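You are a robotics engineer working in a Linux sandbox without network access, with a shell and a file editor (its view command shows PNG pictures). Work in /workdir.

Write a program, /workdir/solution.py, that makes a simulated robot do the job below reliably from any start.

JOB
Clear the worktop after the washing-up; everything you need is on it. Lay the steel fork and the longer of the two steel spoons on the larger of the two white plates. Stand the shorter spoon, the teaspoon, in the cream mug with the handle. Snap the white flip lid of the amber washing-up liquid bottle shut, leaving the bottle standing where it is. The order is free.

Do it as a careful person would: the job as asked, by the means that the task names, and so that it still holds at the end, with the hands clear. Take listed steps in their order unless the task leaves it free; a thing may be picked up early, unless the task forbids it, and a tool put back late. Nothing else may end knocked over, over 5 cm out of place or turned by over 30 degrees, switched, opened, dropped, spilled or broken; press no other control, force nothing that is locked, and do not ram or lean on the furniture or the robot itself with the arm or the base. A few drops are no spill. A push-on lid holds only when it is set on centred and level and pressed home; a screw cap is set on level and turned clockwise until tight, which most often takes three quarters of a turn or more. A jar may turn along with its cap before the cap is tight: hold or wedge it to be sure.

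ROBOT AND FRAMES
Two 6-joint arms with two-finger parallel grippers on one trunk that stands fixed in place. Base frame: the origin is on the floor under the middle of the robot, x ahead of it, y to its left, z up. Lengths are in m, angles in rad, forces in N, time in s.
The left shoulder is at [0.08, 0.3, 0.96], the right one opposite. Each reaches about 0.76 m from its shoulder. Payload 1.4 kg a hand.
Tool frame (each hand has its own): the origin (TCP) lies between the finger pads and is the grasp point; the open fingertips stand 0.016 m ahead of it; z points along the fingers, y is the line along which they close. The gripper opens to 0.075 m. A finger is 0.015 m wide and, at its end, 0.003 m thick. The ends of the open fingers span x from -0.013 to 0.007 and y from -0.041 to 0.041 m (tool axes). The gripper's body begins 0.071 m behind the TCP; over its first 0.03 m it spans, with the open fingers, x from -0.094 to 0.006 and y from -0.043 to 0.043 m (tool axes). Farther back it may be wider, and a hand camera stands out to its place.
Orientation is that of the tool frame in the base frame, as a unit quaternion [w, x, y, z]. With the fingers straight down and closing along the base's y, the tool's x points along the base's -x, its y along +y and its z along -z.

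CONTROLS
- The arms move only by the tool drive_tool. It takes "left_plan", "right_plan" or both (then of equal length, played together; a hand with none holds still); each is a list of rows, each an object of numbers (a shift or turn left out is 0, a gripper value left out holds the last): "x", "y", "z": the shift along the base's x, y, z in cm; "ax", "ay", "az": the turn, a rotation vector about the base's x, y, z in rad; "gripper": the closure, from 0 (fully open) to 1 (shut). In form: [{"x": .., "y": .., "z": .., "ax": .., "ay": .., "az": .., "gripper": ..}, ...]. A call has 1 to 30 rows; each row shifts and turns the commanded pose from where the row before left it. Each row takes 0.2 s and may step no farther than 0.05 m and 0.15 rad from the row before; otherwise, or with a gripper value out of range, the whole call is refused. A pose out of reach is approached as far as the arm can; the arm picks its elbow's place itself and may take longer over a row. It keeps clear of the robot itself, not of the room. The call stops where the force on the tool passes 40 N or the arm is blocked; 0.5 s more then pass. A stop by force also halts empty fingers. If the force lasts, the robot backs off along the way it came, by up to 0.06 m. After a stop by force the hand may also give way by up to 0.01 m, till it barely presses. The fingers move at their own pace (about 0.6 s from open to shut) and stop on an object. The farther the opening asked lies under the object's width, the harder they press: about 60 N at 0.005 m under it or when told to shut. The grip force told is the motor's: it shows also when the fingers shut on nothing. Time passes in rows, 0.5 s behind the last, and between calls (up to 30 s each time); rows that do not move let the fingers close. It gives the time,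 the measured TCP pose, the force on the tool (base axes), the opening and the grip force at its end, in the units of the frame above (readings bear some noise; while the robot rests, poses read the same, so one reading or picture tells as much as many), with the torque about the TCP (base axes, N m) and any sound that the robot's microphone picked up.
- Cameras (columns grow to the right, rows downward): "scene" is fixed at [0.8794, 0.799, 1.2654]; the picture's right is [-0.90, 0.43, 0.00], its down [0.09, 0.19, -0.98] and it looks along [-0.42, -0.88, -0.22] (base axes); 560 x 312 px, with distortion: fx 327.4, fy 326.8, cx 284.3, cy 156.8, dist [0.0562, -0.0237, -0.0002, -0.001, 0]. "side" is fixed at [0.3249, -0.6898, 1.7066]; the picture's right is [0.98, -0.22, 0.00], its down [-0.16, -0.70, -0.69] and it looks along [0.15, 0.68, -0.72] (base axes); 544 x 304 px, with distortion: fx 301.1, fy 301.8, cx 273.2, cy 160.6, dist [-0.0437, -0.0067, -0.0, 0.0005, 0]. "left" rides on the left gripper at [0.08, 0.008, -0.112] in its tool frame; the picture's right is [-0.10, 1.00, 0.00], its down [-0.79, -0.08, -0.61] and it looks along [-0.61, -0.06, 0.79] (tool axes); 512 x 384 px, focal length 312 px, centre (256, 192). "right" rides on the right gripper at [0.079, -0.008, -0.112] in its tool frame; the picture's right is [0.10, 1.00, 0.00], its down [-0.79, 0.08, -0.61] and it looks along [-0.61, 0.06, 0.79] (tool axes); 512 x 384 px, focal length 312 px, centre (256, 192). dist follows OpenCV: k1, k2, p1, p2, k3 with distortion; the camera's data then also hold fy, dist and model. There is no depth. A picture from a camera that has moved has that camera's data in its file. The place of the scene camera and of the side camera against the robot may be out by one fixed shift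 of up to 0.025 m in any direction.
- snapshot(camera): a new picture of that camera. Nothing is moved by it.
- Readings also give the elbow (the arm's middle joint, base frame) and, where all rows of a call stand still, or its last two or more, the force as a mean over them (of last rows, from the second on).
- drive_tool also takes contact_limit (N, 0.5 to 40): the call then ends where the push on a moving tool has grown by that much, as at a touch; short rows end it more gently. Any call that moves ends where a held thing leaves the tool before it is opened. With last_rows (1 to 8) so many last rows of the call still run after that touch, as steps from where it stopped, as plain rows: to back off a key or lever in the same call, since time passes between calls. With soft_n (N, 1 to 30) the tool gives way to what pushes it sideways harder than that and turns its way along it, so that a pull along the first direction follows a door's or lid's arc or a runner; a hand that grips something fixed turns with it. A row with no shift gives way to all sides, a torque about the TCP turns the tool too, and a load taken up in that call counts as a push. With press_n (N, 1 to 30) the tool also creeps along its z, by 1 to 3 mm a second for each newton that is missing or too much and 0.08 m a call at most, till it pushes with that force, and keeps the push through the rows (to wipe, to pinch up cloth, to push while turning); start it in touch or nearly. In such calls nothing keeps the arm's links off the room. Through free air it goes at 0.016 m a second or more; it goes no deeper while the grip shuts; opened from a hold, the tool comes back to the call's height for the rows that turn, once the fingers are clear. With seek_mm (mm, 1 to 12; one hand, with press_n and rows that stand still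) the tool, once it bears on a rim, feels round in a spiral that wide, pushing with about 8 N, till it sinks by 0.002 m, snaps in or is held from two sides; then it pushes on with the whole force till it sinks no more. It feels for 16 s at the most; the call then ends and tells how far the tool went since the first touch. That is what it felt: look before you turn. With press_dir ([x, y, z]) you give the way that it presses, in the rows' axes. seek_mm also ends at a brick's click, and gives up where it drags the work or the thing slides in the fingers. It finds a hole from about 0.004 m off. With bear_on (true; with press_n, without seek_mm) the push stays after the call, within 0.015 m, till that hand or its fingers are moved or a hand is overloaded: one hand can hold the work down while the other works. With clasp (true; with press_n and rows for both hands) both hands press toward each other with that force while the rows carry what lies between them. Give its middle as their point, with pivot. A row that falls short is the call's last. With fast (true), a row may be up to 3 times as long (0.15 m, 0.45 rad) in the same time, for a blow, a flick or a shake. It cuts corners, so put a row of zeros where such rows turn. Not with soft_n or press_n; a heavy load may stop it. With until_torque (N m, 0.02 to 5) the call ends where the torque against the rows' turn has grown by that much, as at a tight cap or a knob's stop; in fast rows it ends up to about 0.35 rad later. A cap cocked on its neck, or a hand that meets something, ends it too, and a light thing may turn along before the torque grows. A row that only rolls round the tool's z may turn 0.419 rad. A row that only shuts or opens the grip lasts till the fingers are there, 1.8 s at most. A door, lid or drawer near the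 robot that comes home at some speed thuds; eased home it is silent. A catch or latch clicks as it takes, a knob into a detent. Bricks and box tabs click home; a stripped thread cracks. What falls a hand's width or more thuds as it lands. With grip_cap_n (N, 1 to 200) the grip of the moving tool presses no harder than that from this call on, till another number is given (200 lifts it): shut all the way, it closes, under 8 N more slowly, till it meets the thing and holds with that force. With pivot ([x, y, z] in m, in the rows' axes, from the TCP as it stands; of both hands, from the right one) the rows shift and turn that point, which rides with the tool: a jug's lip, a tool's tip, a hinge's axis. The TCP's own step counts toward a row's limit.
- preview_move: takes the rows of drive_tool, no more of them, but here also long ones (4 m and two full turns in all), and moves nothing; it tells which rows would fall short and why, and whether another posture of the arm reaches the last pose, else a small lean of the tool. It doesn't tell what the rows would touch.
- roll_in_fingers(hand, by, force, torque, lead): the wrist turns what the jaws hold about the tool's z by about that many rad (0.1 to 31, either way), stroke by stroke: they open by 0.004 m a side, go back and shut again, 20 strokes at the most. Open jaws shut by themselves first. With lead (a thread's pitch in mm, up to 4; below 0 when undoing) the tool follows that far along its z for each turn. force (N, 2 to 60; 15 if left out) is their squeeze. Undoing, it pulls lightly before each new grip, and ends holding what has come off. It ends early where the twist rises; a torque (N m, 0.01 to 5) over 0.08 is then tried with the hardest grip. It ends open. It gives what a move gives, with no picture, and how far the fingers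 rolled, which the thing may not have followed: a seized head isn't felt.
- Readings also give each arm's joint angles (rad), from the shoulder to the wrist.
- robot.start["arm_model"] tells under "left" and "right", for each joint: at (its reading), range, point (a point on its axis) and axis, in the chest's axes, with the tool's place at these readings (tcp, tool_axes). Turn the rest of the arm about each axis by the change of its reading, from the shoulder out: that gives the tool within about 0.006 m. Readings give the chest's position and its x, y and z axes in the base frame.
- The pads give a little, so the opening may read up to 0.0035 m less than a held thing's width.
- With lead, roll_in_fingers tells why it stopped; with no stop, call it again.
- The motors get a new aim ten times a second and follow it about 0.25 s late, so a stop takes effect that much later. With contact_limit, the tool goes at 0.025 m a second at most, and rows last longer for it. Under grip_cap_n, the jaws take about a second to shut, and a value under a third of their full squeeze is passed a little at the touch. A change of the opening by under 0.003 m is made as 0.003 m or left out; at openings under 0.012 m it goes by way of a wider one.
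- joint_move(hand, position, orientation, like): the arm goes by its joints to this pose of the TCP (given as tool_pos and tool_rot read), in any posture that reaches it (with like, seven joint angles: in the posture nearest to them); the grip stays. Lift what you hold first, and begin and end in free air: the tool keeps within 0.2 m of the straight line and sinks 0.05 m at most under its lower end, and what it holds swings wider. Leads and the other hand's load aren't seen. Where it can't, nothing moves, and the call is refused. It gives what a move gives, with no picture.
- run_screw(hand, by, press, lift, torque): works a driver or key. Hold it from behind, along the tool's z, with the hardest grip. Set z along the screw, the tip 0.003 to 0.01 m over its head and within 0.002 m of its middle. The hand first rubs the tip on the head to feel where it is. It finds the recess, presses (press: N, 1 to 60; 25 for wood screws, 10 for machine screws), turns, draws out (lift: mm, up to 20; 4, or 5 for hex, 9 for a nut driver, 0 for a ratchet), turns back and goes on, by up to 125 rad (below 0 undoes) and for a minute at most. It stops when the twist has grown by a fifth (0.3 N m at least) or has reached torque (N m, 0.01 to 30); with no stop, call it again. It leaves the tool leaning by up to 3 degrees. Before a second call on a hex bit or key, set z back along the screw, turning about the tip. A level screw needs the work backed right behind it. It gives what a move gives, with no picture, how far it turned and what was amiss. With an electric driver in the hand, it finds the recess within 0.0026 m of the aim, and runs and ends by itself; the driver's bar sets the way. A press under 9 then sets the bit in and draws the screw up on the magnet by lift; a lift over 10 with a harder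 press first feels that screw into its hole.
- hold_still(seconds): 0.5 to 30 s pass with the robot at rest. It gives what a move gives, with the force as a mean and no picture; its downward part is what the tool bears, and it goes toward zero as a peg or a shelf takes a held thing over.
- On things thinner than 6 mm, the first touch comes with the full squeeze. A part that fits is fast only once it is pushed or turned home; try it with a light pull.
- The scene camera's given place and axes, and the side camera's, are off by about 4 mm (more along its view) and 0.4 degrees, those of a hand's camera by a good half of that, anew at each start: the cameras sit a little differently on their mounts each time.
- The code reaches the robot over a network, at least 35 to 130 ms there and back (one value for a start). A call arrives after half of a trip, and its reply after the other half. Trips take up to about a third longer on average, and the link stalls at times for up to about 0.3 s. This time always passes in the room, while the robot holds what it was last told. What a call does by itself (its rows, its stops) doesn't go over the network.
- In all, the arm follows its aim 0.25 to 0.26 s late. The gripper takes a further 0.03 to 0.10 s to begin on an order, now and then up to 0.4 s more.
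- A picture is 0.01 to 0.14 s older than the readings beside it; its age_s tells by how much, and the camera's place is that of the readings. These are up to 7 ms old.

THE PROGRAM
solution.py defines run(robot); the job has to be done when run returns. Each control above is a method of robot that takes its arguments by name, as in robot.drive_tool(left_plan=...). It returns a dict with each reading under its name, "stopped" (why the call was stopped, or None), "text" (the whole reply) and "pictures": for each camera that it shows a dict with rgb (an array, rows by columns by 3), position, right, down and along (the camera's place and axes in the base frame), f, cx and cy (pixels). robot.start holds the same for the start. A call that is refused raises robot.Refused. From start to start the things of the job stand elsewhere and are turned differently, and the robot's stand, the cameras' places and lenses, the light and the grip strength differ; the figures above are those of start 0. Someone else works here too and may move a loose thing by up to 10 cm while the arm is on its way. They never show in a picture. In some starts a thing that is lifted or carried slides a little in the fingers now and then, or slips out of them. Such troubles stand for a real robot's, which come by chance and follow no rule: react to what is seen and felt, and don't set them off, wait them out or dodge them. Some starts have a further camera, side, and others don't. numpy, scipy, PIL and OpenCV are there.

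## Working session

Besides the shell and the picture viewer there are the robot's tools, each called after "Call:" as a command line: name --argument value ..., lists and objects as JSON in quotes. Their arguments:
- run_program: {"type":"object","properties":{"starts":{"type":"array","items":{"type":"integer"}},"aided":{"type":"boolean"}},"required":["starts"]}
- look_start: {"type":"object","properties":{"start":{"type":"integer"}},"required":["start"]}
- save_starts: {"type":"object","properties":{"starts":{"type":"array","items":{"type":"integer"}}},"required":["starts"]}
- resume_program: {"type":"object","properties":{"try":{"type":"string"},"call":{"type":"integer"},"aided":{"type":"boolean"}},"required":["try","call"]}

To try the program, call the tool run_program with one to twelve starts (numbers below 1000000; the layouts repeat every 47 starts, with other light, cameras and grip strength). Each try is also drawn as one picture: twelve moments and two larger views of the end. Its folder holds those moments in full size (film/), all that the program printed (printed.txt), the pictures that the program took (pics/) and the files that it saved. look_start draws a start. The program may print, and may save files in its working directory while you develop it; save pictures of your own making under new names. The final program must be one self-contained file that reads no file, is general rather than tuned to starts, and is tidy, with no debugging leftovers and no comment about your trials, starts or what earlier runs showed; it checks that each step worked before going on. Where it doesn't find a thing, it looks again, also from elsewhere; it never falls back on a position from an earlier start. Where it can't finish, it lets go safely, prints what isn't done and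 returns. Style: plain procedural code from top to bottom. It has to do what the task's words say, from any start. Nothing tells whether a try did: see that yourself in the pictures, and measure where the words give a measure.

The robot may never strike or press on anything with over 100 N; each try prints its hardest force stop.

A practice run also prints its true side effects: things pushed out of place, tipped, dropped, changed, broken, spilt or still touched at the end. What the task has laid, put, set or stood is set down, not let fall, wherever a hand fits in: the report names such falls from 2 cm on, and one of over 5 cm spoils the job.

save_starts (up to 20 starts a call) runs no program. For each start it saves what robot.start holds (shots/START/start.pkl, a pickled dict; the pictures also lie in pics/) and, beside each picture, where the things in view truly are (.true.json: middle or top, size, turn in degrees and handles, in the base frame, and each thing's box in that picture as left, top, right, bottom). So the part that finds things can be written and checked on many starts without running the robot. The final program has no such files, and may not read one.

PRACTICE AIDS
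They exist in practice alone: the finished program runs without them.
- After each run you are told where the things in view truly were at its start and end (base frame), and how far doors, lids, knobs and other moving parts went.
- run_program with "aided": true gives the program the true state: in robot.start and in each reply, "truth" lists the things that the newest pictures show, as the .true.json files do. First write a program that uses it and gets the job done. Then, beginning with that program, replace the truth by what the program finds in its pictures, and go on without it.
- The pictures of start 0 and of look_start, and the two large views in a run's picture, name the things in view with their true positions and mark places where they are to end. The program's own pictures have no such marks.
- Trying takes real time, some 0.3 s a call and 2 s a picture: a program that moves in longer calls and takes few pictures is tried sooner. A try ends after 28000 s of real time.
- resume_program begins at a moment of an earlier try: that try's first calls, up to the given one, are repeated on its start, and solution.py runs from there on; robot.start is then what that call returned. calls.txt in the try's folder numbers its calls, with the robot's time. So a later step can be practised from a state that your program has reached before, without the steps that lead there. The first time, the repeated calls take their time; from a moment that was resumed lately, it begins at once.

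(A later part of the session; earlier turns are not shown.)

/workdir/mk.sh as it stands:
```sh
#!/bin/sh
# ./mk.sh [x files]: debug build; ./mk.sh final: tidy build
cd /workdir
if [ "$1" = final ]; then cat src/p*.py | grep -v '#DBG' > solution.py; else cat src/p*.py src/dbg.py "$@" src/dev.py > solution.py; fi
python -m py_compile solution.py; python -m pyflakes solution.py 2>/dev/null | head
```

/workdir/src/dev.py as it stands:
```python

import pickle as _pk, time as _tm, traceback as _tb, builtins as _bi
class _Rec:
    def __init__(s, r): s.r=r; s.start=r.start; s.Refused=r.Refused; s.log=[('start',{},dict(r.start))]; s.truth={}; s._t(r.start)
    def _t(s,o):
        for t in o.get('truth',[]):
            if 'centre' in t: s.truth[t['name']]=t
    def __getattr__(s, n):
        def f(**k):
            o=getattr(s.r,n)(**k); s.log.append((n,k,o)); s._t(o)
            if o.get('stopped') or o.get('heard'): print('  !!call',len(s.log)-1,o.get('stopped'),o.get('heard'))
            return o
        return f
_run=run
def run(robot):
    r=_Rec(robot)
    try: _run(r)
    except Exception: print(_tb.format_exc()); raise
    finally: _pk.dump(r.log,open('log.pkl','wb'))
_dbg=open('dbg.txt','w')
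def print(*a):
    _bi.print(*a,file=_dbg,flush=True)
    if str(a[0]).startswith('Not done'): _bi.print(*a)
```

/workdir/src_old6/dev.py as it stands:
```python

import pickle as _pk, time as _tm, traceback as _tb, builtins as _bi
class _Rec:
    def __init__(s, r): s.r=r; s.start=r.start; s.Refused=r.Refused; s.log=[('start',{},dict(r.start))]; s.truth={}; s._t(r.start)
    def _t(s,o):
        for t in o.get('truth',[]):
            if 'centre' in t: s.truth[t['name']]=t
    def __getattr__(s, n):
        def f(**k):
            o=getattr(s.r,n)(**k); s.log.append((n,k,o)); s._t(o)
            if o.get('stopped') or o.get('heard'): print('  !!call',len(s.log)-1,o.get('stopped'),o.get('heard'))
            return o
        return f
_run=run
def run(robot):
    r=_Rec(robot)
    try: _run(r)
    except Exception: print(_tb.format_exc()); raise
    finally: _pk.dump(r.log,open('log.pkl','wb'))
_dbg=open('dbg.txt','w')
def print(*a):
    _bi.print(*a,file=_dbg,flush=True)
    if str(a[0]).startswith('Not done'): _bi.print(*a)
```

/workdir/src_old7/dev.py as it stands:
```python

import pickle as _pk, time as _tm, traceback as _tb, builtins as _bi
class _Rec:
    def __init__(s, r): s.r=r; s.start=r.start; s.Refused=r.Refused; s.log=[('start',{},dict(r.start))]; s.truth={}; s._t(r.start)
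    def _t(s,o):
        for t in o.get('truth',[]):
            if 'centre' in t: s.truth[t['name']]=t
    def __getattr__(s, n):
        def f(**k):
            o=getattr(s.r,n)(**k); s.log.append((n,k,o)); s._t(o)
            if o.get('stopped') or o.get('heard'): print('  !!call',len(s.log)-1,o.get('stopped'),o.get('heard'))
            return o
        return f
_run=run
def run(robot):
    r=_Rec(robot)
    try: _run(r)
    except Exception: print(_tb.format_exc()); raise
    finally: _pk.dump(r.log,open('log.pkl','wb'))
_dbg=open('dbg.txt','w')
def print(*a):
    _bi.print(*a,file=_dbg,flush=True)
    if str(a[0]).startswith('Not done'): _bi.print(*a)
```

View /workdir/v/a.png

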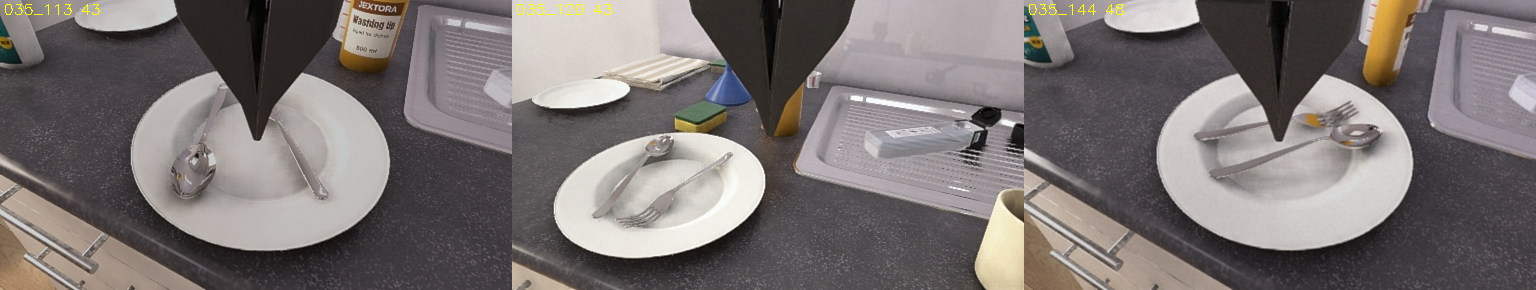

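Call:
run_program --starts '[121,122,123,124,127,128,129,130]'

```text
start 121: the program ran to its end; ended at 365 s after 188 calls; force stops 0; side effects: none; picture: runs/036_start121/film.png
truly, at the start (base frame, m): fork middle [0.463, 0.285, 0.911], turned -8.0 degrees; dinner plate middle [0.5, 0.067, 0.912], turned -90.0 degrees; spoon middle [0.573, 0.425, 0.909], turned -90.0 degrees; teaspoon middle [0.412, -0.275, 0.907], turned 59.0 degrees; mug top [0.53, -0.296, 0.907], turned -49.0 degrees; flip lid of the washing-up liquid middle [0.745, 0.009, 1.113], turned to 70.0 degrees (shut 0.0, open 150.0); mug middle [0.542, -0.309, 0.947], turned -49.0 degrees; spray bottle middle [0.5, 0.503, 1.035], turned -90.0 degrees; middle cupboard drawer middle [0.675, -0.27, 0.777], slid to 0.0 (shut 0.0, open 0.665); top drawer unit drawer middle [0.675, 0.29, 0.777], slid to 0.0 (shut 0.0, open 0.665); spray bottle trigger middle [0.5, 0.539, 1.125], turned to -0.0 degrees (shut 0.0, open 20.0); side plate middle [0.71, 0.455, 0.91], turned -90.0 degrees; sponge middle [0.71, 0.14, 0.916]
truly, at the end (base frame, m): fork middle [0.48, 0.059, 0.922], turned -45.0 degrees; dinner plate middle [0.498, 0.07, 0.912], turned -89.0 degrees; spoon middle [0.513, 0.09, 0.925], turned 141.0 degrees; teaspoon middle [0.55, -0.307, 0.971], turned 152.0 degrees; mug top [0.53, -0.296, 0.907], turned -49.0 degrees; flip lid of the washing-up liquid middle [0.736, -0.003, 1.101], turned to -0.0 degrees (shut 0.0, open 150.0); spray bottle middle [0.5, 0.503, 1.035], turned -90.0 degrees; spray bottle trigger middle [0.5, 0.539, 1.125], turned to -0.0 degrees (shut 0.0, open 20.0); mug middle [0.542, -0.309, 0.947], turned -49.0 degrees
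truly, parts that move: flip lid of the washing-up liquid turns from 0 (shut) to 150 (open) degrees: 70 at the start, -0 to 70 on the way, -0 at the end; middle cupboard drawer slides from 0 (shut) to 665 (open) mm: 0 at the start, 0 to 0 on the way, 0 at the end; top drawer unit drawer slides from 0 (shut) to 665 (open) mm: 0 at the start, 0 to 0 on the way, 0 at the end; spray bottle trigger turns from 0 (shut) to 20 (open) degrees: -0 at the start, -0 to -0 on the way, -0 at the end; second drawer unit drawer slides from 0 (shut) to 665 (open) mm: 0 at the start, 0 to 0 on the way, 0 at the end; tank lid turns from 0 (shut) to 160 (open) degrees: 141.2 at the start, 141.2 to 141.2 on the way, 141.2 at the end

start 122: the program ran to its end; ended at 430 s after 224 calls; force stops 0; side effects: none; picture: runs/036_start122/film.png
truly, at the start (base frame, m): fork middle [0.525, 0.301, 0.911], turned -90.0 degrees; dinner plate middle [0.5, 0.067, 0.912], turned -90.0 degrees; spoon middle [0.413, 0.33, 0.908], turned 40.0 degrees; teaspoon middle [0.444, -0.231, 0.907], turned -98.0 degrees; mug top [0.546, -0.22, 0.907], turned 32.0 degrees; flip lid of the washing-up liquid middle [0.691, 0.023, 1.113], turned to 70.0 degrees (shut 0.0, open 150.0); mug middle [0.561, -0.21, 0.947], turned 32.0 degrees; spray bottle middle [0.5, 0.503, 1.035], turned -90.0 degrees; top drawer unit drawer middle [0.675, 0.29, 0.777], slid to 0.0 (shut 0.0, open 0.665); middle cupboard drawer middle [0.675, -0.27, 0.777], slid to 0.0 (shut 0.0, open 0.665); spray bottle trigger middle [0.5, 0.539, 1.125], turned to -0.0 degrees (shut 0.0, open 20.0); side plate middle [0.71, 0.455, 0.91], turned -90.0 degrees; sponge middle [0.71, 0.14, 0.916]; second drawer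 unit drawer middle [0.675, 0.29, 0.633], slid to 0.0 (shut 0.0, open 0.665)
truly, at the end (base frame, m): fork middle [0.514, 0.049, 0.923], turned -151.0 degrees; dinner plate middle [0.5, 0.067, 0.912], turned -90.0 degrees; spoon middle [0.478, 0.085, 0.921], turned 28.0 degrees; teaspoon middle [0.563, -0.205, 0.972], turned -138.0 degrees; mug top [0.546, -0.22, 0.907], turned 32.0 degrees; flip lid of the washing-up liquid middle [0.69, 0.008, 1.101], turned to -0.0 degrees (shut 0.0, open 150.0); spray bottle middle [0.5, 0.503, 1.035], turned -90.0 degrees; spray bottle trigger middle [0.5, 0.539, 1.125], turned to -0.0 degrees (shut 0.0, open 20.0); mug middle [0.561, -0.21, 0.947], turned 32.0 degrees
truly, parts that move: flip lid of the washing-up liquid turns from 0 (shut) to 150 (open) degrees: 70 at the start, -0 to 70 on the way, -0 at the end; top drawer unit drawer slides from 0 (shut) to 665 (open) mm: 0 at the start, 0 to 0 on the way, 0 at the end; middle cupboard drawer slides from 0 (shut) to 665 (open) mm: 0 at the start, 0 to 0 on the way, 0 at the end; spray bottle trigger turns from 0 (shut) to 20 (open) degrees: -0 at the start, -0 to -0 on the way, -0 at the end; second drawer unit drawer slides from 0 (shut) to 665 (open) mm: 0 at the start, 0 to 0 on the way, 0 at the end; tank lid turns from 0 (shut) to 160 (open) degrees: 141.2 at the start, 141.2 to 141.2 on the way, 141.2 at the end

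start 123: the program ran to its end; ended at 383 s after 197 calls; force stops 0; side effects: none; picture: runs/036_start123/film.png
truly, at the start (base frame, m): fork middle [0.627, 0.325, 0.911], turned 2.0 degrees; dinner plate middle [0.5, 0.067, 0.912], turned -90.0 degrees; spoon middle [0.468, 0.317, 0.909], turned 90.0 degrees; teaspoon middle [0.44, -0.164, 0.907], turned -26.0 degrees; mug top [0.537, -0.409, 0.907], turned -59.0 degrees; flip lid of the washing-up liquid middle [0.727, 0.001, 1.113], turned to 70.0 degrees (shut 0.0, open 150.0); mug middle [0.546, -0.424, 0.947], turned -59.0 degrees; spray bottle middle [0.5, 0.503, 1.035], turned -90.0 degrees; top drawer unit drawer middle [0.675, 0.29, 0.777], slid to 0.0 (shut 0.0, open 0.665); middle cupboard drawer middle [0.675, -0.27, 0.777], slid to 0.0 (shut 0.0, open 0.665); spray bottle trigger middle [0.5, 0.539, 1.125], turned to -0.0 degrees (shut 0.0, open 20.0); side plate middle [0.71, 0.455, 0.91], turned -90.0 degrees; sponge middle [0.71, 0.14, 0.916]; second drawer unit drawer middle [0.675, 0.29, 0.633], slid to 0.0 (shut 0.0, open 0.665)
truly, at the end (base frame, m): fork middle [0.503, 0.046, 0.923], turned 14.0 degrees; dinner plate middle [0.5, 0.068, 0.912], turned -90.0 degrees; spoon middle [0.485, 0.09, 0.921], turned 12.0 degrees; teaspoon middle [0.543, -0.431, 0.972], turned 106.0 degrees; mug top [0.537, -0.409, 0.907], turned -59.0 degrees; flip lid of the washing-up liquid middle [0.733, -0.013, 1.101], turned to -0.0 degrees (shut 0.0, open 150.0); spray bottle middle [0.5, 0.503, 1.035], turned -90.0 degrees; spray bottle trigger middle [0.5, 0.539, 1.125], turned to -0.0 degrees (shut 0.0, open 20.0); mug middle [0.546, -0.424, 0.947], turned -59.0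 degrees
truly, parts that move: flip lid of the washing-up liquid turns from 0 (shut) to 150 (open) degrees: 70 at the start, -0 to 70 on the way, -0 at the end; top drawer unit drawer slides from 0 (shut) to 665 (open) mm: 0 at the start, 0 to 0 on the way, 0 at the end; middle cupboard drawer slides from 0 (shut) to 665 (open) mm: 0 at the start, 0 to 0 on the way, 0 at the end; spray bottle trigger turns from 0 (shut) to 20 (open) degrees: -0 at the start, -0 to -0 on the way, -0 at the end; second drawer unit drawer slides from 0 (shut) to 665 (open) mm: 0 at the start, 0 to 0 on the way, 0 at the end; tank lid turns from 0 (shut) to 160 (open) degrees: 141.2 at the start, 141.2 to 141.2 on the way, 141.2 at the end

start 124: the program ran to its end; ended at 336 s after 175 calls; force stops 0; side effects: none; picture: runs/036_start124/film.png
truly, at the start (base frame, m): fork middle [0.525, 0.351, 0.911], turned -90.0 degrees; dinner plate middle [0.5, 0.117, 0.912], turned -90.0 degrees; spoon middle [0.432, 0.42, 0.909], turned -86.0 degrees; teaspoon middle [0.396, -0.101, 0.907], turned -72.0 degrees; mug top [0.483, -0.266, 0.907], turned 171.0 degrees; flip lid of the washing-up liquid middle [0.734, 0.007, 1.113], turned to 70.0 degrees (shut 0.0, open 150.0); mug middle [0.465, -0.263, 0.947], turned 171.0 degrees; spray bottle middle [0.5, 0.553, 1.035], turned -90.0 degrees; spray bottle trigger middle [0.5, 0.589, 1.125], turned to -0.0 degrees (shut 0.0, open 20.0); middle cupboard drawer middle [0.675, -0.22, 0.777], slid to 0.0 (shut 0.0, open 0.665); side plate middle [0.71, 0.505, 0.91], turned -90.0 degrees; top drawer unit drawer middle [0.675, 0.34, 0.777], slid to 0.0 (shut 0.0, open 0.665)
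truly, at the end (base frame, m): fork middle [0.518, 0.109, 0.923], turned -120.0 degrees; dinner plate middle [0.5, 0.117, 0.912], turned -90.0 degrees; spoon middle [0.482, 0.14, 0.921], turned -116.0 degrees; teaspoon middle [0.498, -0.253, 0.97], turned -141.0 degrees; mug top [0.483, -0.266, 0.907], turned 171.0 degrees; flip lid of the washing-up liquid middle [0.74, 0.021, 1.101], turned to -0.0 degrees (shut 0.0, open 150.0); spray bottle middle [0.5, 0.553, 1.035], turned -90.0 degrees; mug middle [0.465, -0.263, 0.947], turned 171.0 degrees; spray bottle trigger middle [0.5, 0.589, 1.125], turned to -0.0 degrees (shut 0.0, open 20.0)
truly, parts that move: flip lid of the washing-up liquid turns from 0 (shut) to 150 (open) degrees: 70 at the start, -0 to 70 on the way, -0 at the end; spray bottle trigger turns from 0 (shut) to 20 (open) degrees: -0 at the start, -0 to -0 on the way, -0 at the end; middle cupboard drawer slides from 0 (shut) to 665 (open) mm: 0 at the start, 0 to 0 on the way, 0 at the end; top drawer unit drawer slides from 0 (shut) to 665 (open) mm: 0 at the start, 0 to 0 on the way, 0 at the end

start 127: the program ran to its end; ended at 344 s after 182 calls; force stops 0; side effects: none; picture: runs/036_start127/film.png
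truly, at the start (base frame, m): fork middle [0.475, 0.351, 0.911], turned -90.0 degrees; dinner plate middle [0.45, 0.117, 0.912], turned -90.0 degrees; spoon middle [0.44, 0.38, 0.909], turned -90.0 degrees; teaspoon middle [0.397, -0.062, 0.907], turned 15.0 degrees; mug top [0.502, -0.293, 0.907], turned -59.0 degrees; flip lid of the washing-up liquid middle [0.636, -0.01, 1.113], turned to 70.0 degrees (shut 0.0, open 150.0); spray bottle middle [0.45, 0.553, 1.035], turned -90.0 degrees; spray bottle trigger middle [0.45, 0.589, 1.125], turned to -0.0 degrees (shut 0.0, open 20.0); mug middle [0.511, -0.308, 0.947], turned -59.0 degrees; side plate middle [0.66, 0.505, 0.91], turned -90.0 degrees
truly, at the end (base frame, m): fork middle [0.443, 0.139, 0.922], turned -150.0 degrees; dinner plate middle [0.45, 0.117, 0.912], turned -90.0 degrees; spoon middle [0.469, 0.103, 0.921], turned -150.0 degrees; teaspoon middle [0.511, -0.271, 0.972], turned -113.0 degrees; mug top [0.502, -0.293, 0.907], turned -59.0 degrees; flip lid of the washing-up liquid middle [0.636, 0.005, 1.101], turned to -0.0 degrees (shut 0.0, open 150.0); spray bottle middle [0.45, 0.553, 1.035], turned -90.0 degrees; spray bottle trigger middle [0.45, 0.589, 1.125], turned to -0.0 degrees (shut 0.0, open 20.0); mug middle [0.511, -0.308, 0.947], turned -59.0 degrees
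truly, parts that move: flip lid of the washing-up liquid turns from 0 (shut) to 150 (open) degrees: 70 at the start, -0 to 70 on the way, -0 at the end; spray bottle trigger turns from 0 (shut) to 20 (open) degrees: -0 at the start, -0 to -0 on the way, -0 at the end; top drawer unit drawer slides from 0 (shut) to 665 (open) mm: 0 at the start, 0 to 0 on the way, 0 at the end; middle cupboard drawer slides from 0 (shut) to 665 (open) mm: 0 at the start, 0 to 0 on the way, 0 at the end; tank lid turns from 0 (shut) to 160 (open) degrees: 141.2 at the start, 141.2 to 141.2 on the way, 141.2 at the end

start 128: the program ran to its end; ended at 331 s after 179 calls; force stops 0; side effects: none; picture: runs/036_start128/film.png
truly, at the start (base frame, m): fork middle [0.525, 0.401, 0.911], turned -90.0 degrees; dinner plate middle [0.5, 0.167, 0.912], turned -90.0 degrees; spoon middle [0.436, 0.427, 0.909], turned -82.0 degrees; teaspoon middle [0.489, -0.059, 0.907], turned 55.0 degrees; mug top [0.513, -0.301, 0.907], turned 15.0 degrees; flip lid of the washing-up liquid middle [0.734, 0.094, 1.113], turned to 70.0 degrees (shut 0.0, open 150.0); mug middle [0.53, -0.296, 0.947], turned 15.0 degrees; spray bottle middle [0.5, 0.603, 1.035], turned -90.0 degrees; spray bottle trigger middle [0.5, 0.639, 1.125], turned to -0.0 degrees (shut 0.0, open 20.0); middle cupboard drawer middle [0.675, -0.17, 0.777], slid to 0.0 (shut 0.0, open 0.665); side plate middle [0.71, 0.555, 0.91], turned -90.0 degrees; top drawer unit drawer middle [0.675, 0.39, 0.777], slid to 0.0 (shut 0.0, open 0.665)
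truly, at the end (base frame, m): fork middle [0.515, 0.154, 0.923], turned -135.0 degrees; dinner plate middle [0.5, 0.167, 0.912], turned -90.0 degrees; spoon middle [0.477, 0.193, 0.925], turned -135.0 degrees; teaspoon middle [0.523, -0.321, 0.971], turned 125.0 degrees; mug top [0.513, -0.301, 0.907], turned 15.0 degrees; flip lid of the washing-up liquid middle [0.749, 0.098, 1.101], turned to -0.0 degrees (shut 0.0, open 150.0); mug middle [0.53, -0.296, 0.947], turned 15.0 degrees; spray bottle middle [0.5, 0.603, 1.035], turned -90.0 degrees; spray bottle trigger middle [0.5, 0.639, 1.125], turned to -0.0 degrees (shut 0.0, open 20.0)
truly, parts that move: flip lid of the washing-up liquid turns from 0 (shut) to 150 (open) degrees: 70 at the start, -0 to 70 on the way, -0 at the end; spray bottle trigger turns from 0 (shut) to 20 (open) degrees: -0 at the start, -0 to -0 on the way, -0 at the end; middle cupboard drawer slides from 0 (shut) to 665 (open) mm: 0 at the start, 0 to 0 on the way, 0 at the end; top drawer unit drawer slides from 0 (shut) to 665 (open) mm: 0 at the start, 0 to 0 on the way, 0 at the end; second drawer unit drawer slides from 0 (shut) to 665 (open) mm: 0 at the start, 0 to 0 on the way, 0 at the end; tank lid turns from 0 (shut) to 160 (open) degrees: 141.2 at the start, 141.2 to 141.2 on the way, 141.2 at the end

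start 129: the program ran to its end; ended at 371 s after 201 calls; force stops 0; side effects: none; picture: runs/036_start129/film.png
truly, at the start (base frame, m): fork middle [0.347, 0.477, 0.911], turned 93.0 degrees; dinner plate middle [0.45, 0.217, 0.912], turned -90.0 degrees; spoon middle [0.44, 0.48, 0.909], turned -90.0 degrees; teaspoon middle [0.362, -0.049, 0.907], turned -67.0 degrees; mug top [0.48, -0.069, 0.907], turned 22.0 degrees; flip lid of the washing-up liquid middle [0.701, 0.103, 1.113], turned to 70.0 degrees (shut 0.0, open 150.0); sponge middle [0.66, 0.29, 0.916]; spray bottle middle [0.45, 0.653, 1.035], turned -90.0 degrees; mug middle [0.497, -0.062, 0.947], turned 22.0 degrees; spray bottle trigger middle [0.45, 0.689, 1.125], turned to -0.0 degrees (shut 0.0, open 20.0); top drawer unit drawer middle [0.625, 0.44, 0.777], slid to 0.0 (shut 0.0, open 0.665); washing-up liquid middle [0.69, 0.112, 0.997], turned -129.0 degrees; washing-up liquid cap middle [0.69, 0.112, 1.091], turned -129.0 degrees
truly, at the end (base frame, m): fork middle [0.462, 0.198, 0.923], turned 30.0 degrees; dinner plate middle [0.45, 0.217, 0.912], turned -90.0 degrees; spoon middle [0.451, 0.242, 0.921], turned -150.0 degrees; teaspoon middle [0.49, -0.054, 0.969], turned -126.0 degrees; mug top [0.48, -0.069, 0.907], turned 22.0 degrees; flip lid of the washing-up liquid middle [0.689, 0.112, 1.101], turned to -0.0 degrees (shut 0.0, open 150.0); spray bottle middle [0.45, 0.653, 1.035], turned -90.0 degrees; spray bottle trigger middle [0.45, 0.689, 1.125], turned to -0.0 degrees (shut 0.0, open 20.0); mug middle [0.497, -0.062, 0.947], turned 22.0 degrees
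truly, parts that move: flip lid of the washing-up liquid turns from 0 (shut) to 150 (open) degrees: 70 at the start, -0 to 70.9 on the way, -0 at the end; spray bottle trigger turns from 0 (shut) to 20 (open) degrees: -0 at the start, -0 to -0 on the way, -0 at the end; top drawer unit drawer slides from 0 (shut) to 665 (open) mm: 0 at the start, 0 to 0 on the way, 0 at the end; tank lid turns from 0 (shut) to 160 (open) degrees: 141.2 at the start, 141.2 to 141.2 on the way, 141.2 at the end; second drawer unit drawer slides from 0 (shut) to 665 (open) mm: 0 at the start, 0 to 0 on the way, 0 at the end; middle cupboard drawer slides from 0 (shut) to 665 (open) mm: 0 at the start, 0 to 0 on the way, 0 at the end

start 130: the program ran to its end; ended at 352 s after 187 calls; force stops 0; side effects: none; picture: runs/036_start130/film.png
truly, at the start (base frame, m): fork middle [0.605, 0.28, 0.911], turned 12.0 degrees; dinner plate middle [0.5, 0.067, 0.912], turned -90.0 degrees; spoon middle [0.407, 0.402, 0.909], turned 86.0 degrees; teaspoon middle [0.415, -0.153, 0.907], turned 90.0 degrees; mug top [0.483, -0.403, 0.907], turned -37.0 degrees; flip lid of the washing-up liquid middle [0.729, -0.016, 1.113], turned to 70.0 degrees (shut 0.0, open 150.0); mug middle [0.497, -0.414, 0.947], turned -37.0 degrees; spray bottle middle [0.5, 0.503, 1.035], turned -90.0 degrees; top drawer unit drawer middle [0.675, 0.29, 0.777], slid to 0.0 (shut 0.0, open 0.665); middle cupboard drawer middle [0.675, -0.27, 0.777], slid to 0.0 (shut 0.0, open 0.665); spray bottle trigger middle [0.5, 0.539, 1.125], turned to -0.0 degrees (shut 0.0, open 20.0); side plate middle [0.71, 0.455, 0.91], turned -90.0 degrees; sponge middle [0.71, 0.14, 0.916]; second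 drawer unit drawer middle [0.675, 0.29, 0.633], slid to 0.0 (shut 0.0, open 0.665)
truly, at the end (base frame, m): fork middle [0.497, 0.046, 0.923], turned -1.0 degrees; dinner plate middle [0.5, 0.067, 0.912], turned -90.0 degrees; spoon middle [0.491, 0.092, 0.921], turned -4.0 degrees; teaspoon middle [0.497, -0.419, 0.971], turned 127.0 degrees; mug top [0.483, -0.403, 0.907], turned -37.0 degrees; flip lid of the washing-up liquid middle [0.743, -0.01, 1.101], turned to -0.0 degrees (shut 0.0, open 150.0); mug middle [0.497, -0.414, 0.947], turned -37.0 degrees; spray bottle middle [0.5, 0.503, 1.035], turned -90.0 degrees; spray bottle trigger middle [0.5, 0.539, 1.125], turned to -0.0 degrees (shut 0.0, open 20.0)
truly, parts that move: flip lid of the washing-up liquid turns from 0 (shut) to 150 (open) degrees: 70 at the start, -0 to 70 on the way, -0 at the end; top drawer unit drawer slides from 0 (shut) to 665 (open) mm: 0 at the start, 0 to 0 on the way, 0 at the end; middle cupboard drawer slides from 0 (shut) to 665 (open) mm: 0 at the start, 0 to 0 on the way, 0 at the end; spray bottle trigger turns from 0 (shut) to 20 (open) degrees: -0 at the start, -0 to -0 on the way, -0 at the end; second drawer unit drawer slides from 0 (shut) to 665 (open) mm: 0 at the start, 0 to 0 on the way, 0 at the end
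```

```bash
cd /workdir && python anom.py 36 | cut -c1-170; cp solution.py debug_v2.py; ./mk.sh final; cp solution.py final_v2.py; wc -l solution.py; awk 'length>120' solution.py | wc -l; grep -n "DBG\|print\|open(\|truth\|pickle" solution.py; grep -n -i "start\b\|trial\|tries\|layout" solution.py | cut -c1-150
```

```text
## 036_start121
== spoon left B t40 b-15 s18 plate
  confirm spoon v29 [ 1 -1 -10] seen 0.97 score 0.38
  end c131 tipz 29 err [ 4 -4 13] [-0.8 -1.8 -0.4] F [ 4. -4. 5.] w 0.0017 52.6
## 036_start122
== fork left B t20 b-9 s-14 plate
  confirm fork v22 [1 0 0] seen 0.75 score 0.01
  MISSED c81 tipz 19 err [-2 -7 19] [-0. -0.1 -0. ] F [ 1. -0. 1.] w 0.0259 0.1
  == fork left B t30 b-9 s4 plate
  == teaspoon right H t-20 b9 s11 None
  == teaspoon right B t-10 b0 s-25 mug
## 036_start123
  cap shift [ 0.002 -0.004 -0.005] 0.45 away 0.01
== teaspoon right H t40 b0 s-25 mug
  confirm teaspoon v37 [ 1 -1 0] seen 1.0 score 0.36
  confirm mug v38 [ 1 -1 0] seen 0.2 score 0.19
## 036_start124
  note bottle [0.746 0.023 3.194 0. 0. 0. ] 0.3 v0+12
  cap shift [0.001 0.002 0.001] 0.44 away 0.03
== spoon left H t0 b4 s-8 plate
  confirm spoon v28 [2 2 0] seen 0.86 score 0.39
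## 036_start127
  cap shift [ 0.001 0.001 -0.001] 0.37 away -0.36
## 036_start128
## 036_start129
== fork left H t10 b0 s-13 plate
  confirm fork v21 [0 0 0] seen 0.86 score -0.01
  == fork left H t20 b0 s-14 plate
## 036_start130
1626 solution.py
0
1626:        print("Not done:" if step in job["to do"] else "Done:", outcome)
137:def describe_arm(start, hand):
138:    model, chest = start["arm_model"][hand], np.array(start["chest position"])
152:    place, axes = read_pose(start, hand)
153:    picture = start["pictures"][hand]
1230:def goal_costs(job, hand, name, grasp, goals, start):
1233:    way = joints_for(job, hand, overs @ grasp)[0] - joints_for(job, hand, start)[0]
1593:    job = {"robot": robot, "now": robot.start, "views": [], "ties": [], "things": {}, "missed": [],
1595:           "arms": {hand: describe_arm(robot.start, hand) for hand in HANDS}}
```

Call:
run_program --starts '[37,38,39,40,41]'

```text
start 37: the program ran to its end; ended at 343 s after 181 calls; force stops 0; side effects: none; picture: runs/037_start37/film.png
truly, at the start (base frame, m): fork middle [0.499, 0.356, 0.911], turned -85.0 degrees; dinner plate middle [0.412, 0.096, 0.912], turned 178.0 degrees; spoon middle [0.44, 0.38, 0.909], turned -90.0 degrees; teaspoon middle [0.366, -0.186, 0.907], turned 36.0 degrees; mug top [0.422, -0.314, 0.907], turned -35.0 degrees; flip lid of the washing-up liquid middle [0.652, 0.051, 1.113], turned to 70.0 degrees (shut 0.0, open 150.0); spray bottle middle [0.45, 0.553, 1.035], turned -90.0 degrees; spray bottle trigger middle [0.45, 0.589, 1.125], turned to -0.0 degrees (shut 0.0, open 20.0); mug middle [0.437, -0.324, 0.947], turned -35.0 degrees; side plate middle [0.66, 0.505, 0.91], turned -90.0 degrees
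truly, at the end (base frame, m): fork middle [0.43, 0.081, 0.923], turned -136.0 degrees; dinner plate middle [0.412, 0.096, 0.912], turned 178.0 degrees; spoon middle [0.401, 0.122, 0.921], turned -134.0 degrees; teaspoon middle [0.433, -0.335, 0.972], turned 117.0 degrees; mug top [0.422, -0.314, 0.907], turned -35.0 degrees; flip lid of the washing-up liquid middle [0.651, 0.066, 1.101], turned to -0.0 degrees (shut 0.0, open 150.0); mug middle [0.437, -0.324, 0.947], turned -35.0 degrees; spray bottle middle [0.45, 0.553, 1.035], turned -90.0 degrees; spray bottle trigger middle [0.45, 0.589, 1.125], turned to -0.0 degrees (shut 0.0, open 20.0)
truly, parts that move: flip lid of the washing-up liquid turns from 0 (shut) to 150 (open) degrees: 70 at the start, -0 to 70 on the way, -0 at the end; spray bottle trigger turns from 0 (shut) to 20 (open) degrees: -0 at the start, -0 to -0 on the way, -0 at the end; middle cupboard drawer slides from 0 (shut) to 665 (open) mm: 0 at the start, 0 to 0 on the way, 0 at the end; tank lid turns from 0 (shut) to 160 (open) degrees: 141.2 at the start, 141.2 to 141.2 on the way, 141.2 at the end; top drawer unit drawer slides from 0 (shut) to 665 (open) mm: 0 at the start, 0 to 0 on the way, 0 at the end; second drawer unit drawer slides from 0 (shut) to 665 (open) mm: 0 at the start, 0 to 0 on the way, 0 at the end
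Done: lid shut
Done: fork on the plate
Done: spoon on the plate
Done: teaspoon in the mug

start 38: the program ran to its end; ended at 452 s after 225 calls; force stops 0; side effects: none; picture: runs/037_start38/film.png
truly, at the start (base frame, m): fork middle [0.475, 0.451, 0.911], turned -90.0 degrees; dinner plate middle [0.45, 0.217, 0.912], turned -90.0 degrees; spoon middle [0.356, 0.539, 0.909], turned -83.0 degrees; teaspoon middle [0.466, 0.002, 0.907], turned 139.0 degrees; mug top [0.502, -0.214, 0.907], turned 178.0 degrees; flip lid of the washing-up liquid middle [0.665, 0.157, 1.113], turned to 70.0 degrees (shut 0.0, open 150.0); spray bottle middle [0.45, 0.653, 1.035], turned -90.0 degrees; spray bottle trigger middle [0.45, 0.689, 1.125], turned to -0.0 degrees (shut 0.0, open 20.0); mug middle [0.484, -0.213, 0.947], turned 178.0 degrees
truly, at the end (base frame, m): fork middle [0.466, 0.201, 0.922], turned -149.0 degrees; dinner plate middle [0.45, 0.217, 0.912], turned -90.0 degrees; spoon middle [0.445, 0.248, 0.921], turned -148.0 degrees; teaspoon middle [0.514, -0.227, 0.969], turned 139.0 degrees; mug top [0.502, -0.214, 0.907], turned 178.0 degrees; flip lid of the washing-up liquid middle [0.679, 0.163, 1.101], turned to -0.0 degrees (shut 0.0, open 150.0); spray bottle middle [0.45, 0.653, 1.035], turned -90.0 degrees; mug middle [0.484, -0.213, 0.947], turned 178.0 degrees; spray bottle trigger middle [0.45, 0.689, 1.125], turned to -0.0 degrees (shut 0.0, open 20.0)
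truly, parts that move: flip lid of the washing-up liquid turns from 0 (shut) to 150 (open) degrees: 70 at the start, -0 to 70 on the way, -0 at the end; spray bottle trigger turns from 0 (shut) to 20 (open) degrees: -0 at the start, -0 to -0 on the way, -0 at the end; tank lid turns from 0 (shut) to 160 (open) degrees: 141.2 at the start, 141.2 to 141.2 on the way, 141.2 at the end; top drawer unit drawer slides from 0 (shut) to 665 (open) mm: 0 at the start, 0 to 0 on the way, 0 at the end; second drawer unit drawer slides from 0 (shut) to 665 (open) mm: 0 at the start, 0 to 0 on the way, 0 at the end; middle cupboard drawer slides from 0 (shut) to 665 (open) mm: 0 at the start, 0 to 0 on the way, 0 at the end
Done: lid shut
Done: fork on the plate
Done: spoon on the plate
Done: teaspoon in the mug

start 39: the program ran to its end; ended at 502 s after 262 calls; force stops 0; side effects: none; picture: runs/037_start39/film.png
truly, at the start (base frame, m): fork middle [0.482, 0.185, 0.911], turned -176.0 degrees; dinner plate middle [0.471, -0.021, 0.912], turned -168.0 degrees; spoon middle [0.396, 0.316, 0.909], turned -66.0 degrees; teaspoon middle [0.42, -0.367, 0.907], turned 42.0 degrees; mug top [0.449, -0.491, 0.907], turned -85.0 degrees; flip lid of the washing-up liquid middle [0.719, -0.068, 1.113], turned to 70.0 degrees (shut 0.0, open 150.0); spray bottle middle [0.5, 0.403, 1.035], turned -90.0 degrees; mug middle [0.451, -0.509, 0.947], turned -85.0 degrees; middle cupboard drawer middle [0.675, -0.37, 0.777], slid to 0.0 (shut 0.0, open 0.665); top drawer unit drawer middle [0.675, 0.19, 0.777], slid to 0.0 (shut 0.0, open 0.665); side plate middle [0.71, 0.355, 0.91], turned -90.0 degrees
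truly, at the end (base frame, m): fork middle [0.493, -0.009, 0.923], turned 134.0 degrees; dinner plate middle [0.471, -0.021, 0.912], turned -168.0 degrees; spoon middle [0.452, -0.027, 0.921], turned -45.0 degrees; teaspoon middle [0.449, -0.509, 0.969], turned 100.0 degrees; mug top [0.449, -0.491, 0.907], turned -85.0 degrees; flip lid of the washing-up liquid middle [0.721, -0.053, 1.101], turned to -0.0 degrees (shut 0.0, open 150.0); mug middle [0.451, -0.509, 0.947], turned -85.0 degrees; spray bottle middle [0.5, 0.403, 1.035], turned -90.0 degrees
truly, parts that move: flip lid of the washing-up liquid turns from 0 (shut) to 150 (open) degrees: 70 at the start, -0 to 70 on the way, -0 at the end; middle cupboard drawer slides from 0 (shut) to 665 (open) mm: 0 at the start, 0 to 0 on the way, 0 at the end; top drawer unit drawer slides from 0 (shut) to 665 (open) mm: 0 at the start, 0 to 0 on the way, 0 at the end; spray bottle trigger turns from 0 (shut) to 20 (open) degrees: -0 at the start, -0 to -0 on the way, -0 at the end; second drawer unit drawer slides from 0 (shut) to 665 (open) mm: 0 at the start, 0 to 0 on the way, 0 at the end
Done: lid shut
Done: fork on the plate
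Done: spoon on the plate
Done: teaspoon in the mug

start 40: the program ran to its end; ended at 410 s after 217 calls; force stops 0; side effects: none; picture: runs/037_start40/film.png
truly, at the start (base frame, m): fork middle [0.525, 0.301, 0.911], turned -90.0 degrees; dinner plate middle [0.5, 0.067, 0.912], turned -90.0 degrees; spoon middle [0.425, 0.334, 0.909], turned -62.0 degrees; teaspoon middle [0.495, -0.146, 0.907], turned -55.0 degrees; flip lid of the washing-up liquid middle [0.71, 0.035, 1.113], turned to 70.0 degrees (shut 0.0, open 150.0); mug middle [0.568, -0.339, 0.947], turned 12.0 degrees; spray bottle middle [0.5, 0.503, 1.035], turned -90.0 degrees; top drawer unit drawer middle [0.675, 0.29, 0.777], slid to 0.0 (shut 0.0, open 0.665); middle cupboard drawer middle [0.675, -0.27, 0.777], slid to 0.0 (shut 0.0, open 0.665); spray bottle trigger middle [0.5, 0.539, 1.125], turned to -0.0 degrees (shut 0.0, open 20.0); side plate middle [0.71, 0.455, 0.91], turned -90.0 degrees; sponge middle [0.71, 0.14, 0.916]; second drawer unit drawer middle [0.675, 0.29, 0.633], slid to 0.0 (shut 0.0, open 0.665)
truly, at the end (base frame, m): fork middle [0.508, 0.049, 0.923], turned -165.0 degrees; dinner plate middle [0.5, 0.067, 0.912], turned -90.0 degrees; spoon middle [0.484, 0.091, 0.921], turned 12.0 degrees; teaspoon middle [0.561, -0.324, 0.971], turned -130.0 degrees; mug top [0.551, -0.343, 0.907], turned 12.0 degrees; flip lid of the washing-up liquid middle [0.725, 0.032, 1.101], turned to -0.0 degrees (shut 0.0, open 150.0); spray bottle middle [0.5, 0.503, 1.035], turned -90.0 degrees; spray bottle trigger middle [0.5, 0.539, 1.125], turned to -0.0 degrees (shut 0.0, open 20.0); mug middle [0.568, -0.339, 0.947], turned 12.0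 degrees
truly, parts that move: flip lid of the washing-up liquid turns from 0 (shut) to 150 (open) degrees: 70 at the start, -0 to 70 on the way, -0 at the end; top drawer unit drawer slides from 0 (shut) to 665 (open) mm: 0 at the start, 0 to 0 on the way, 0 at the end; middle cupboard drawer slides from 0 (shut) to 665 (open) mm: 0 at the start, 0 to 0 on the way, 0 at the end; spray bottle trigger turns from 0 (shut) to 20 (open) degrees: -0 at the start, -0 to -0 on the way, -0 at the end; second drawer unit drawer slides from 0 (shut) to 665 (open) mm: 0 at the start, 0 to 0 on the way, 0 at the end; tank lid turns from 0 (shut) to 160 (open) degrees: 141.2 at the start, 141.2 to 141.2 on the way, 141.2 at the end
Done: lid shut
Done: fork on the plate
Done: spoon on the plate
Done: teaspoon in the mug

start 41: the program ran to its end; ended at 474 s after 238 calls; force stops 0; side effects: none; picture: runs/037_start41/film.png
truly, at the start (base frame, m): fork middle [0.525, 0.201, 0.911], turned -90.0 degrees; dinner plate middle [0.486, -0.056, 0.912], turned -5.0 degrees; spoon middle [0.424, 0.217, 0.909], turned 79.0 degrees; teaspoon middle [0.439, -0.344, 0.907], turned 111.0 degrees; mug top [0.559, -0.487, 0.907], turned -143.0 degrees; flip lid of the washing-up liquid middle [0.719, -0.078, 1.113], turned to 70.0 degrees (shut 0.0, open 150.0); spray bottle middle [0.5, 0.403, 1.035], turned -90.0 degrees; mug middle [0.545, -0.498, 0.947], turned -143.0 degrees; spray bottle trigger middle [0.5, 0.439, 1.125], turned to -0.0 degrees (shut 0.0, open 20.0); middle cupboard drawer middle [0.675, -0.37, 0.777], slid to 0.0 (shut 0.0, open 0.665); top drawer unit drawer middle [0.675, 0.19, 0.777], slid to 0.0 (shut 0.0, open 0.665); side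 plate middle [0.71, 0.355, 0.91], turned -90.0 degrees
truly, at the end (base frame, m): fork middle [0.5, -0.071, 0.922], turned -154.0 degrees; dinner plate middle [0.486, -0.056, 0.912], turned -5.0 degrees; spoon middle [0.47, -0.031, 0.925], turned 32.0 degrees; teaspoon middle [0.576, -0.501, 0.971], turned 136.0 degrees; mug top [0.559, -0.487, 0.907], turned -143.0 degrees; flip lid of the washing-up liquid middle [0.704, -0.083, 1.101], turned to -0.0 degrees (shut 0.0, open 150.0); spray bottle middle [0.5, 0.403, 1.035], turned -90.0 degrees; spray bottle trigger middle [0.5, 0.439, 1.125], turned to -0.0 degrees (shut 0.0, open 20.0); mug middle [0.545, -0.498, 0.947], turned -143.0 degrees
truly, parts that move: flip lid of the washing-up liquid turns from 0 (shut) to 150 (open) degrees: 70 at the start, -0 to 72.3 on the way, -0 at the end; spray bottle trigger turns from 0 (shut) to 20 (open) degrees: -0 at the start, -0 to -0 on the way, -0 at the end; middle cupboard drawer slides from 0 (shut) to 665 (open) mm: 0 at the start, 0 to 0 on the way, 0 at the end; top drawer unit drawer slides from 0 (shut) to 665 (open) mm: 0 at the start, 0 to 0 on the way, 0 at the end; second drawer unit drawer slides from 0 (shut) to 665 (open) mm: 0 at the start, 0 to 0 on the way, 0 at the end; tank lid turns from 0 (shut) to 160 (open) degrees: 141.2 at the start, 141.2 to 141.2 on the way, 141.2 at the end
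Done: lid shut
Done: fork on the plate
Done: spoon on the plate
Done: teaspoon in the mug
```

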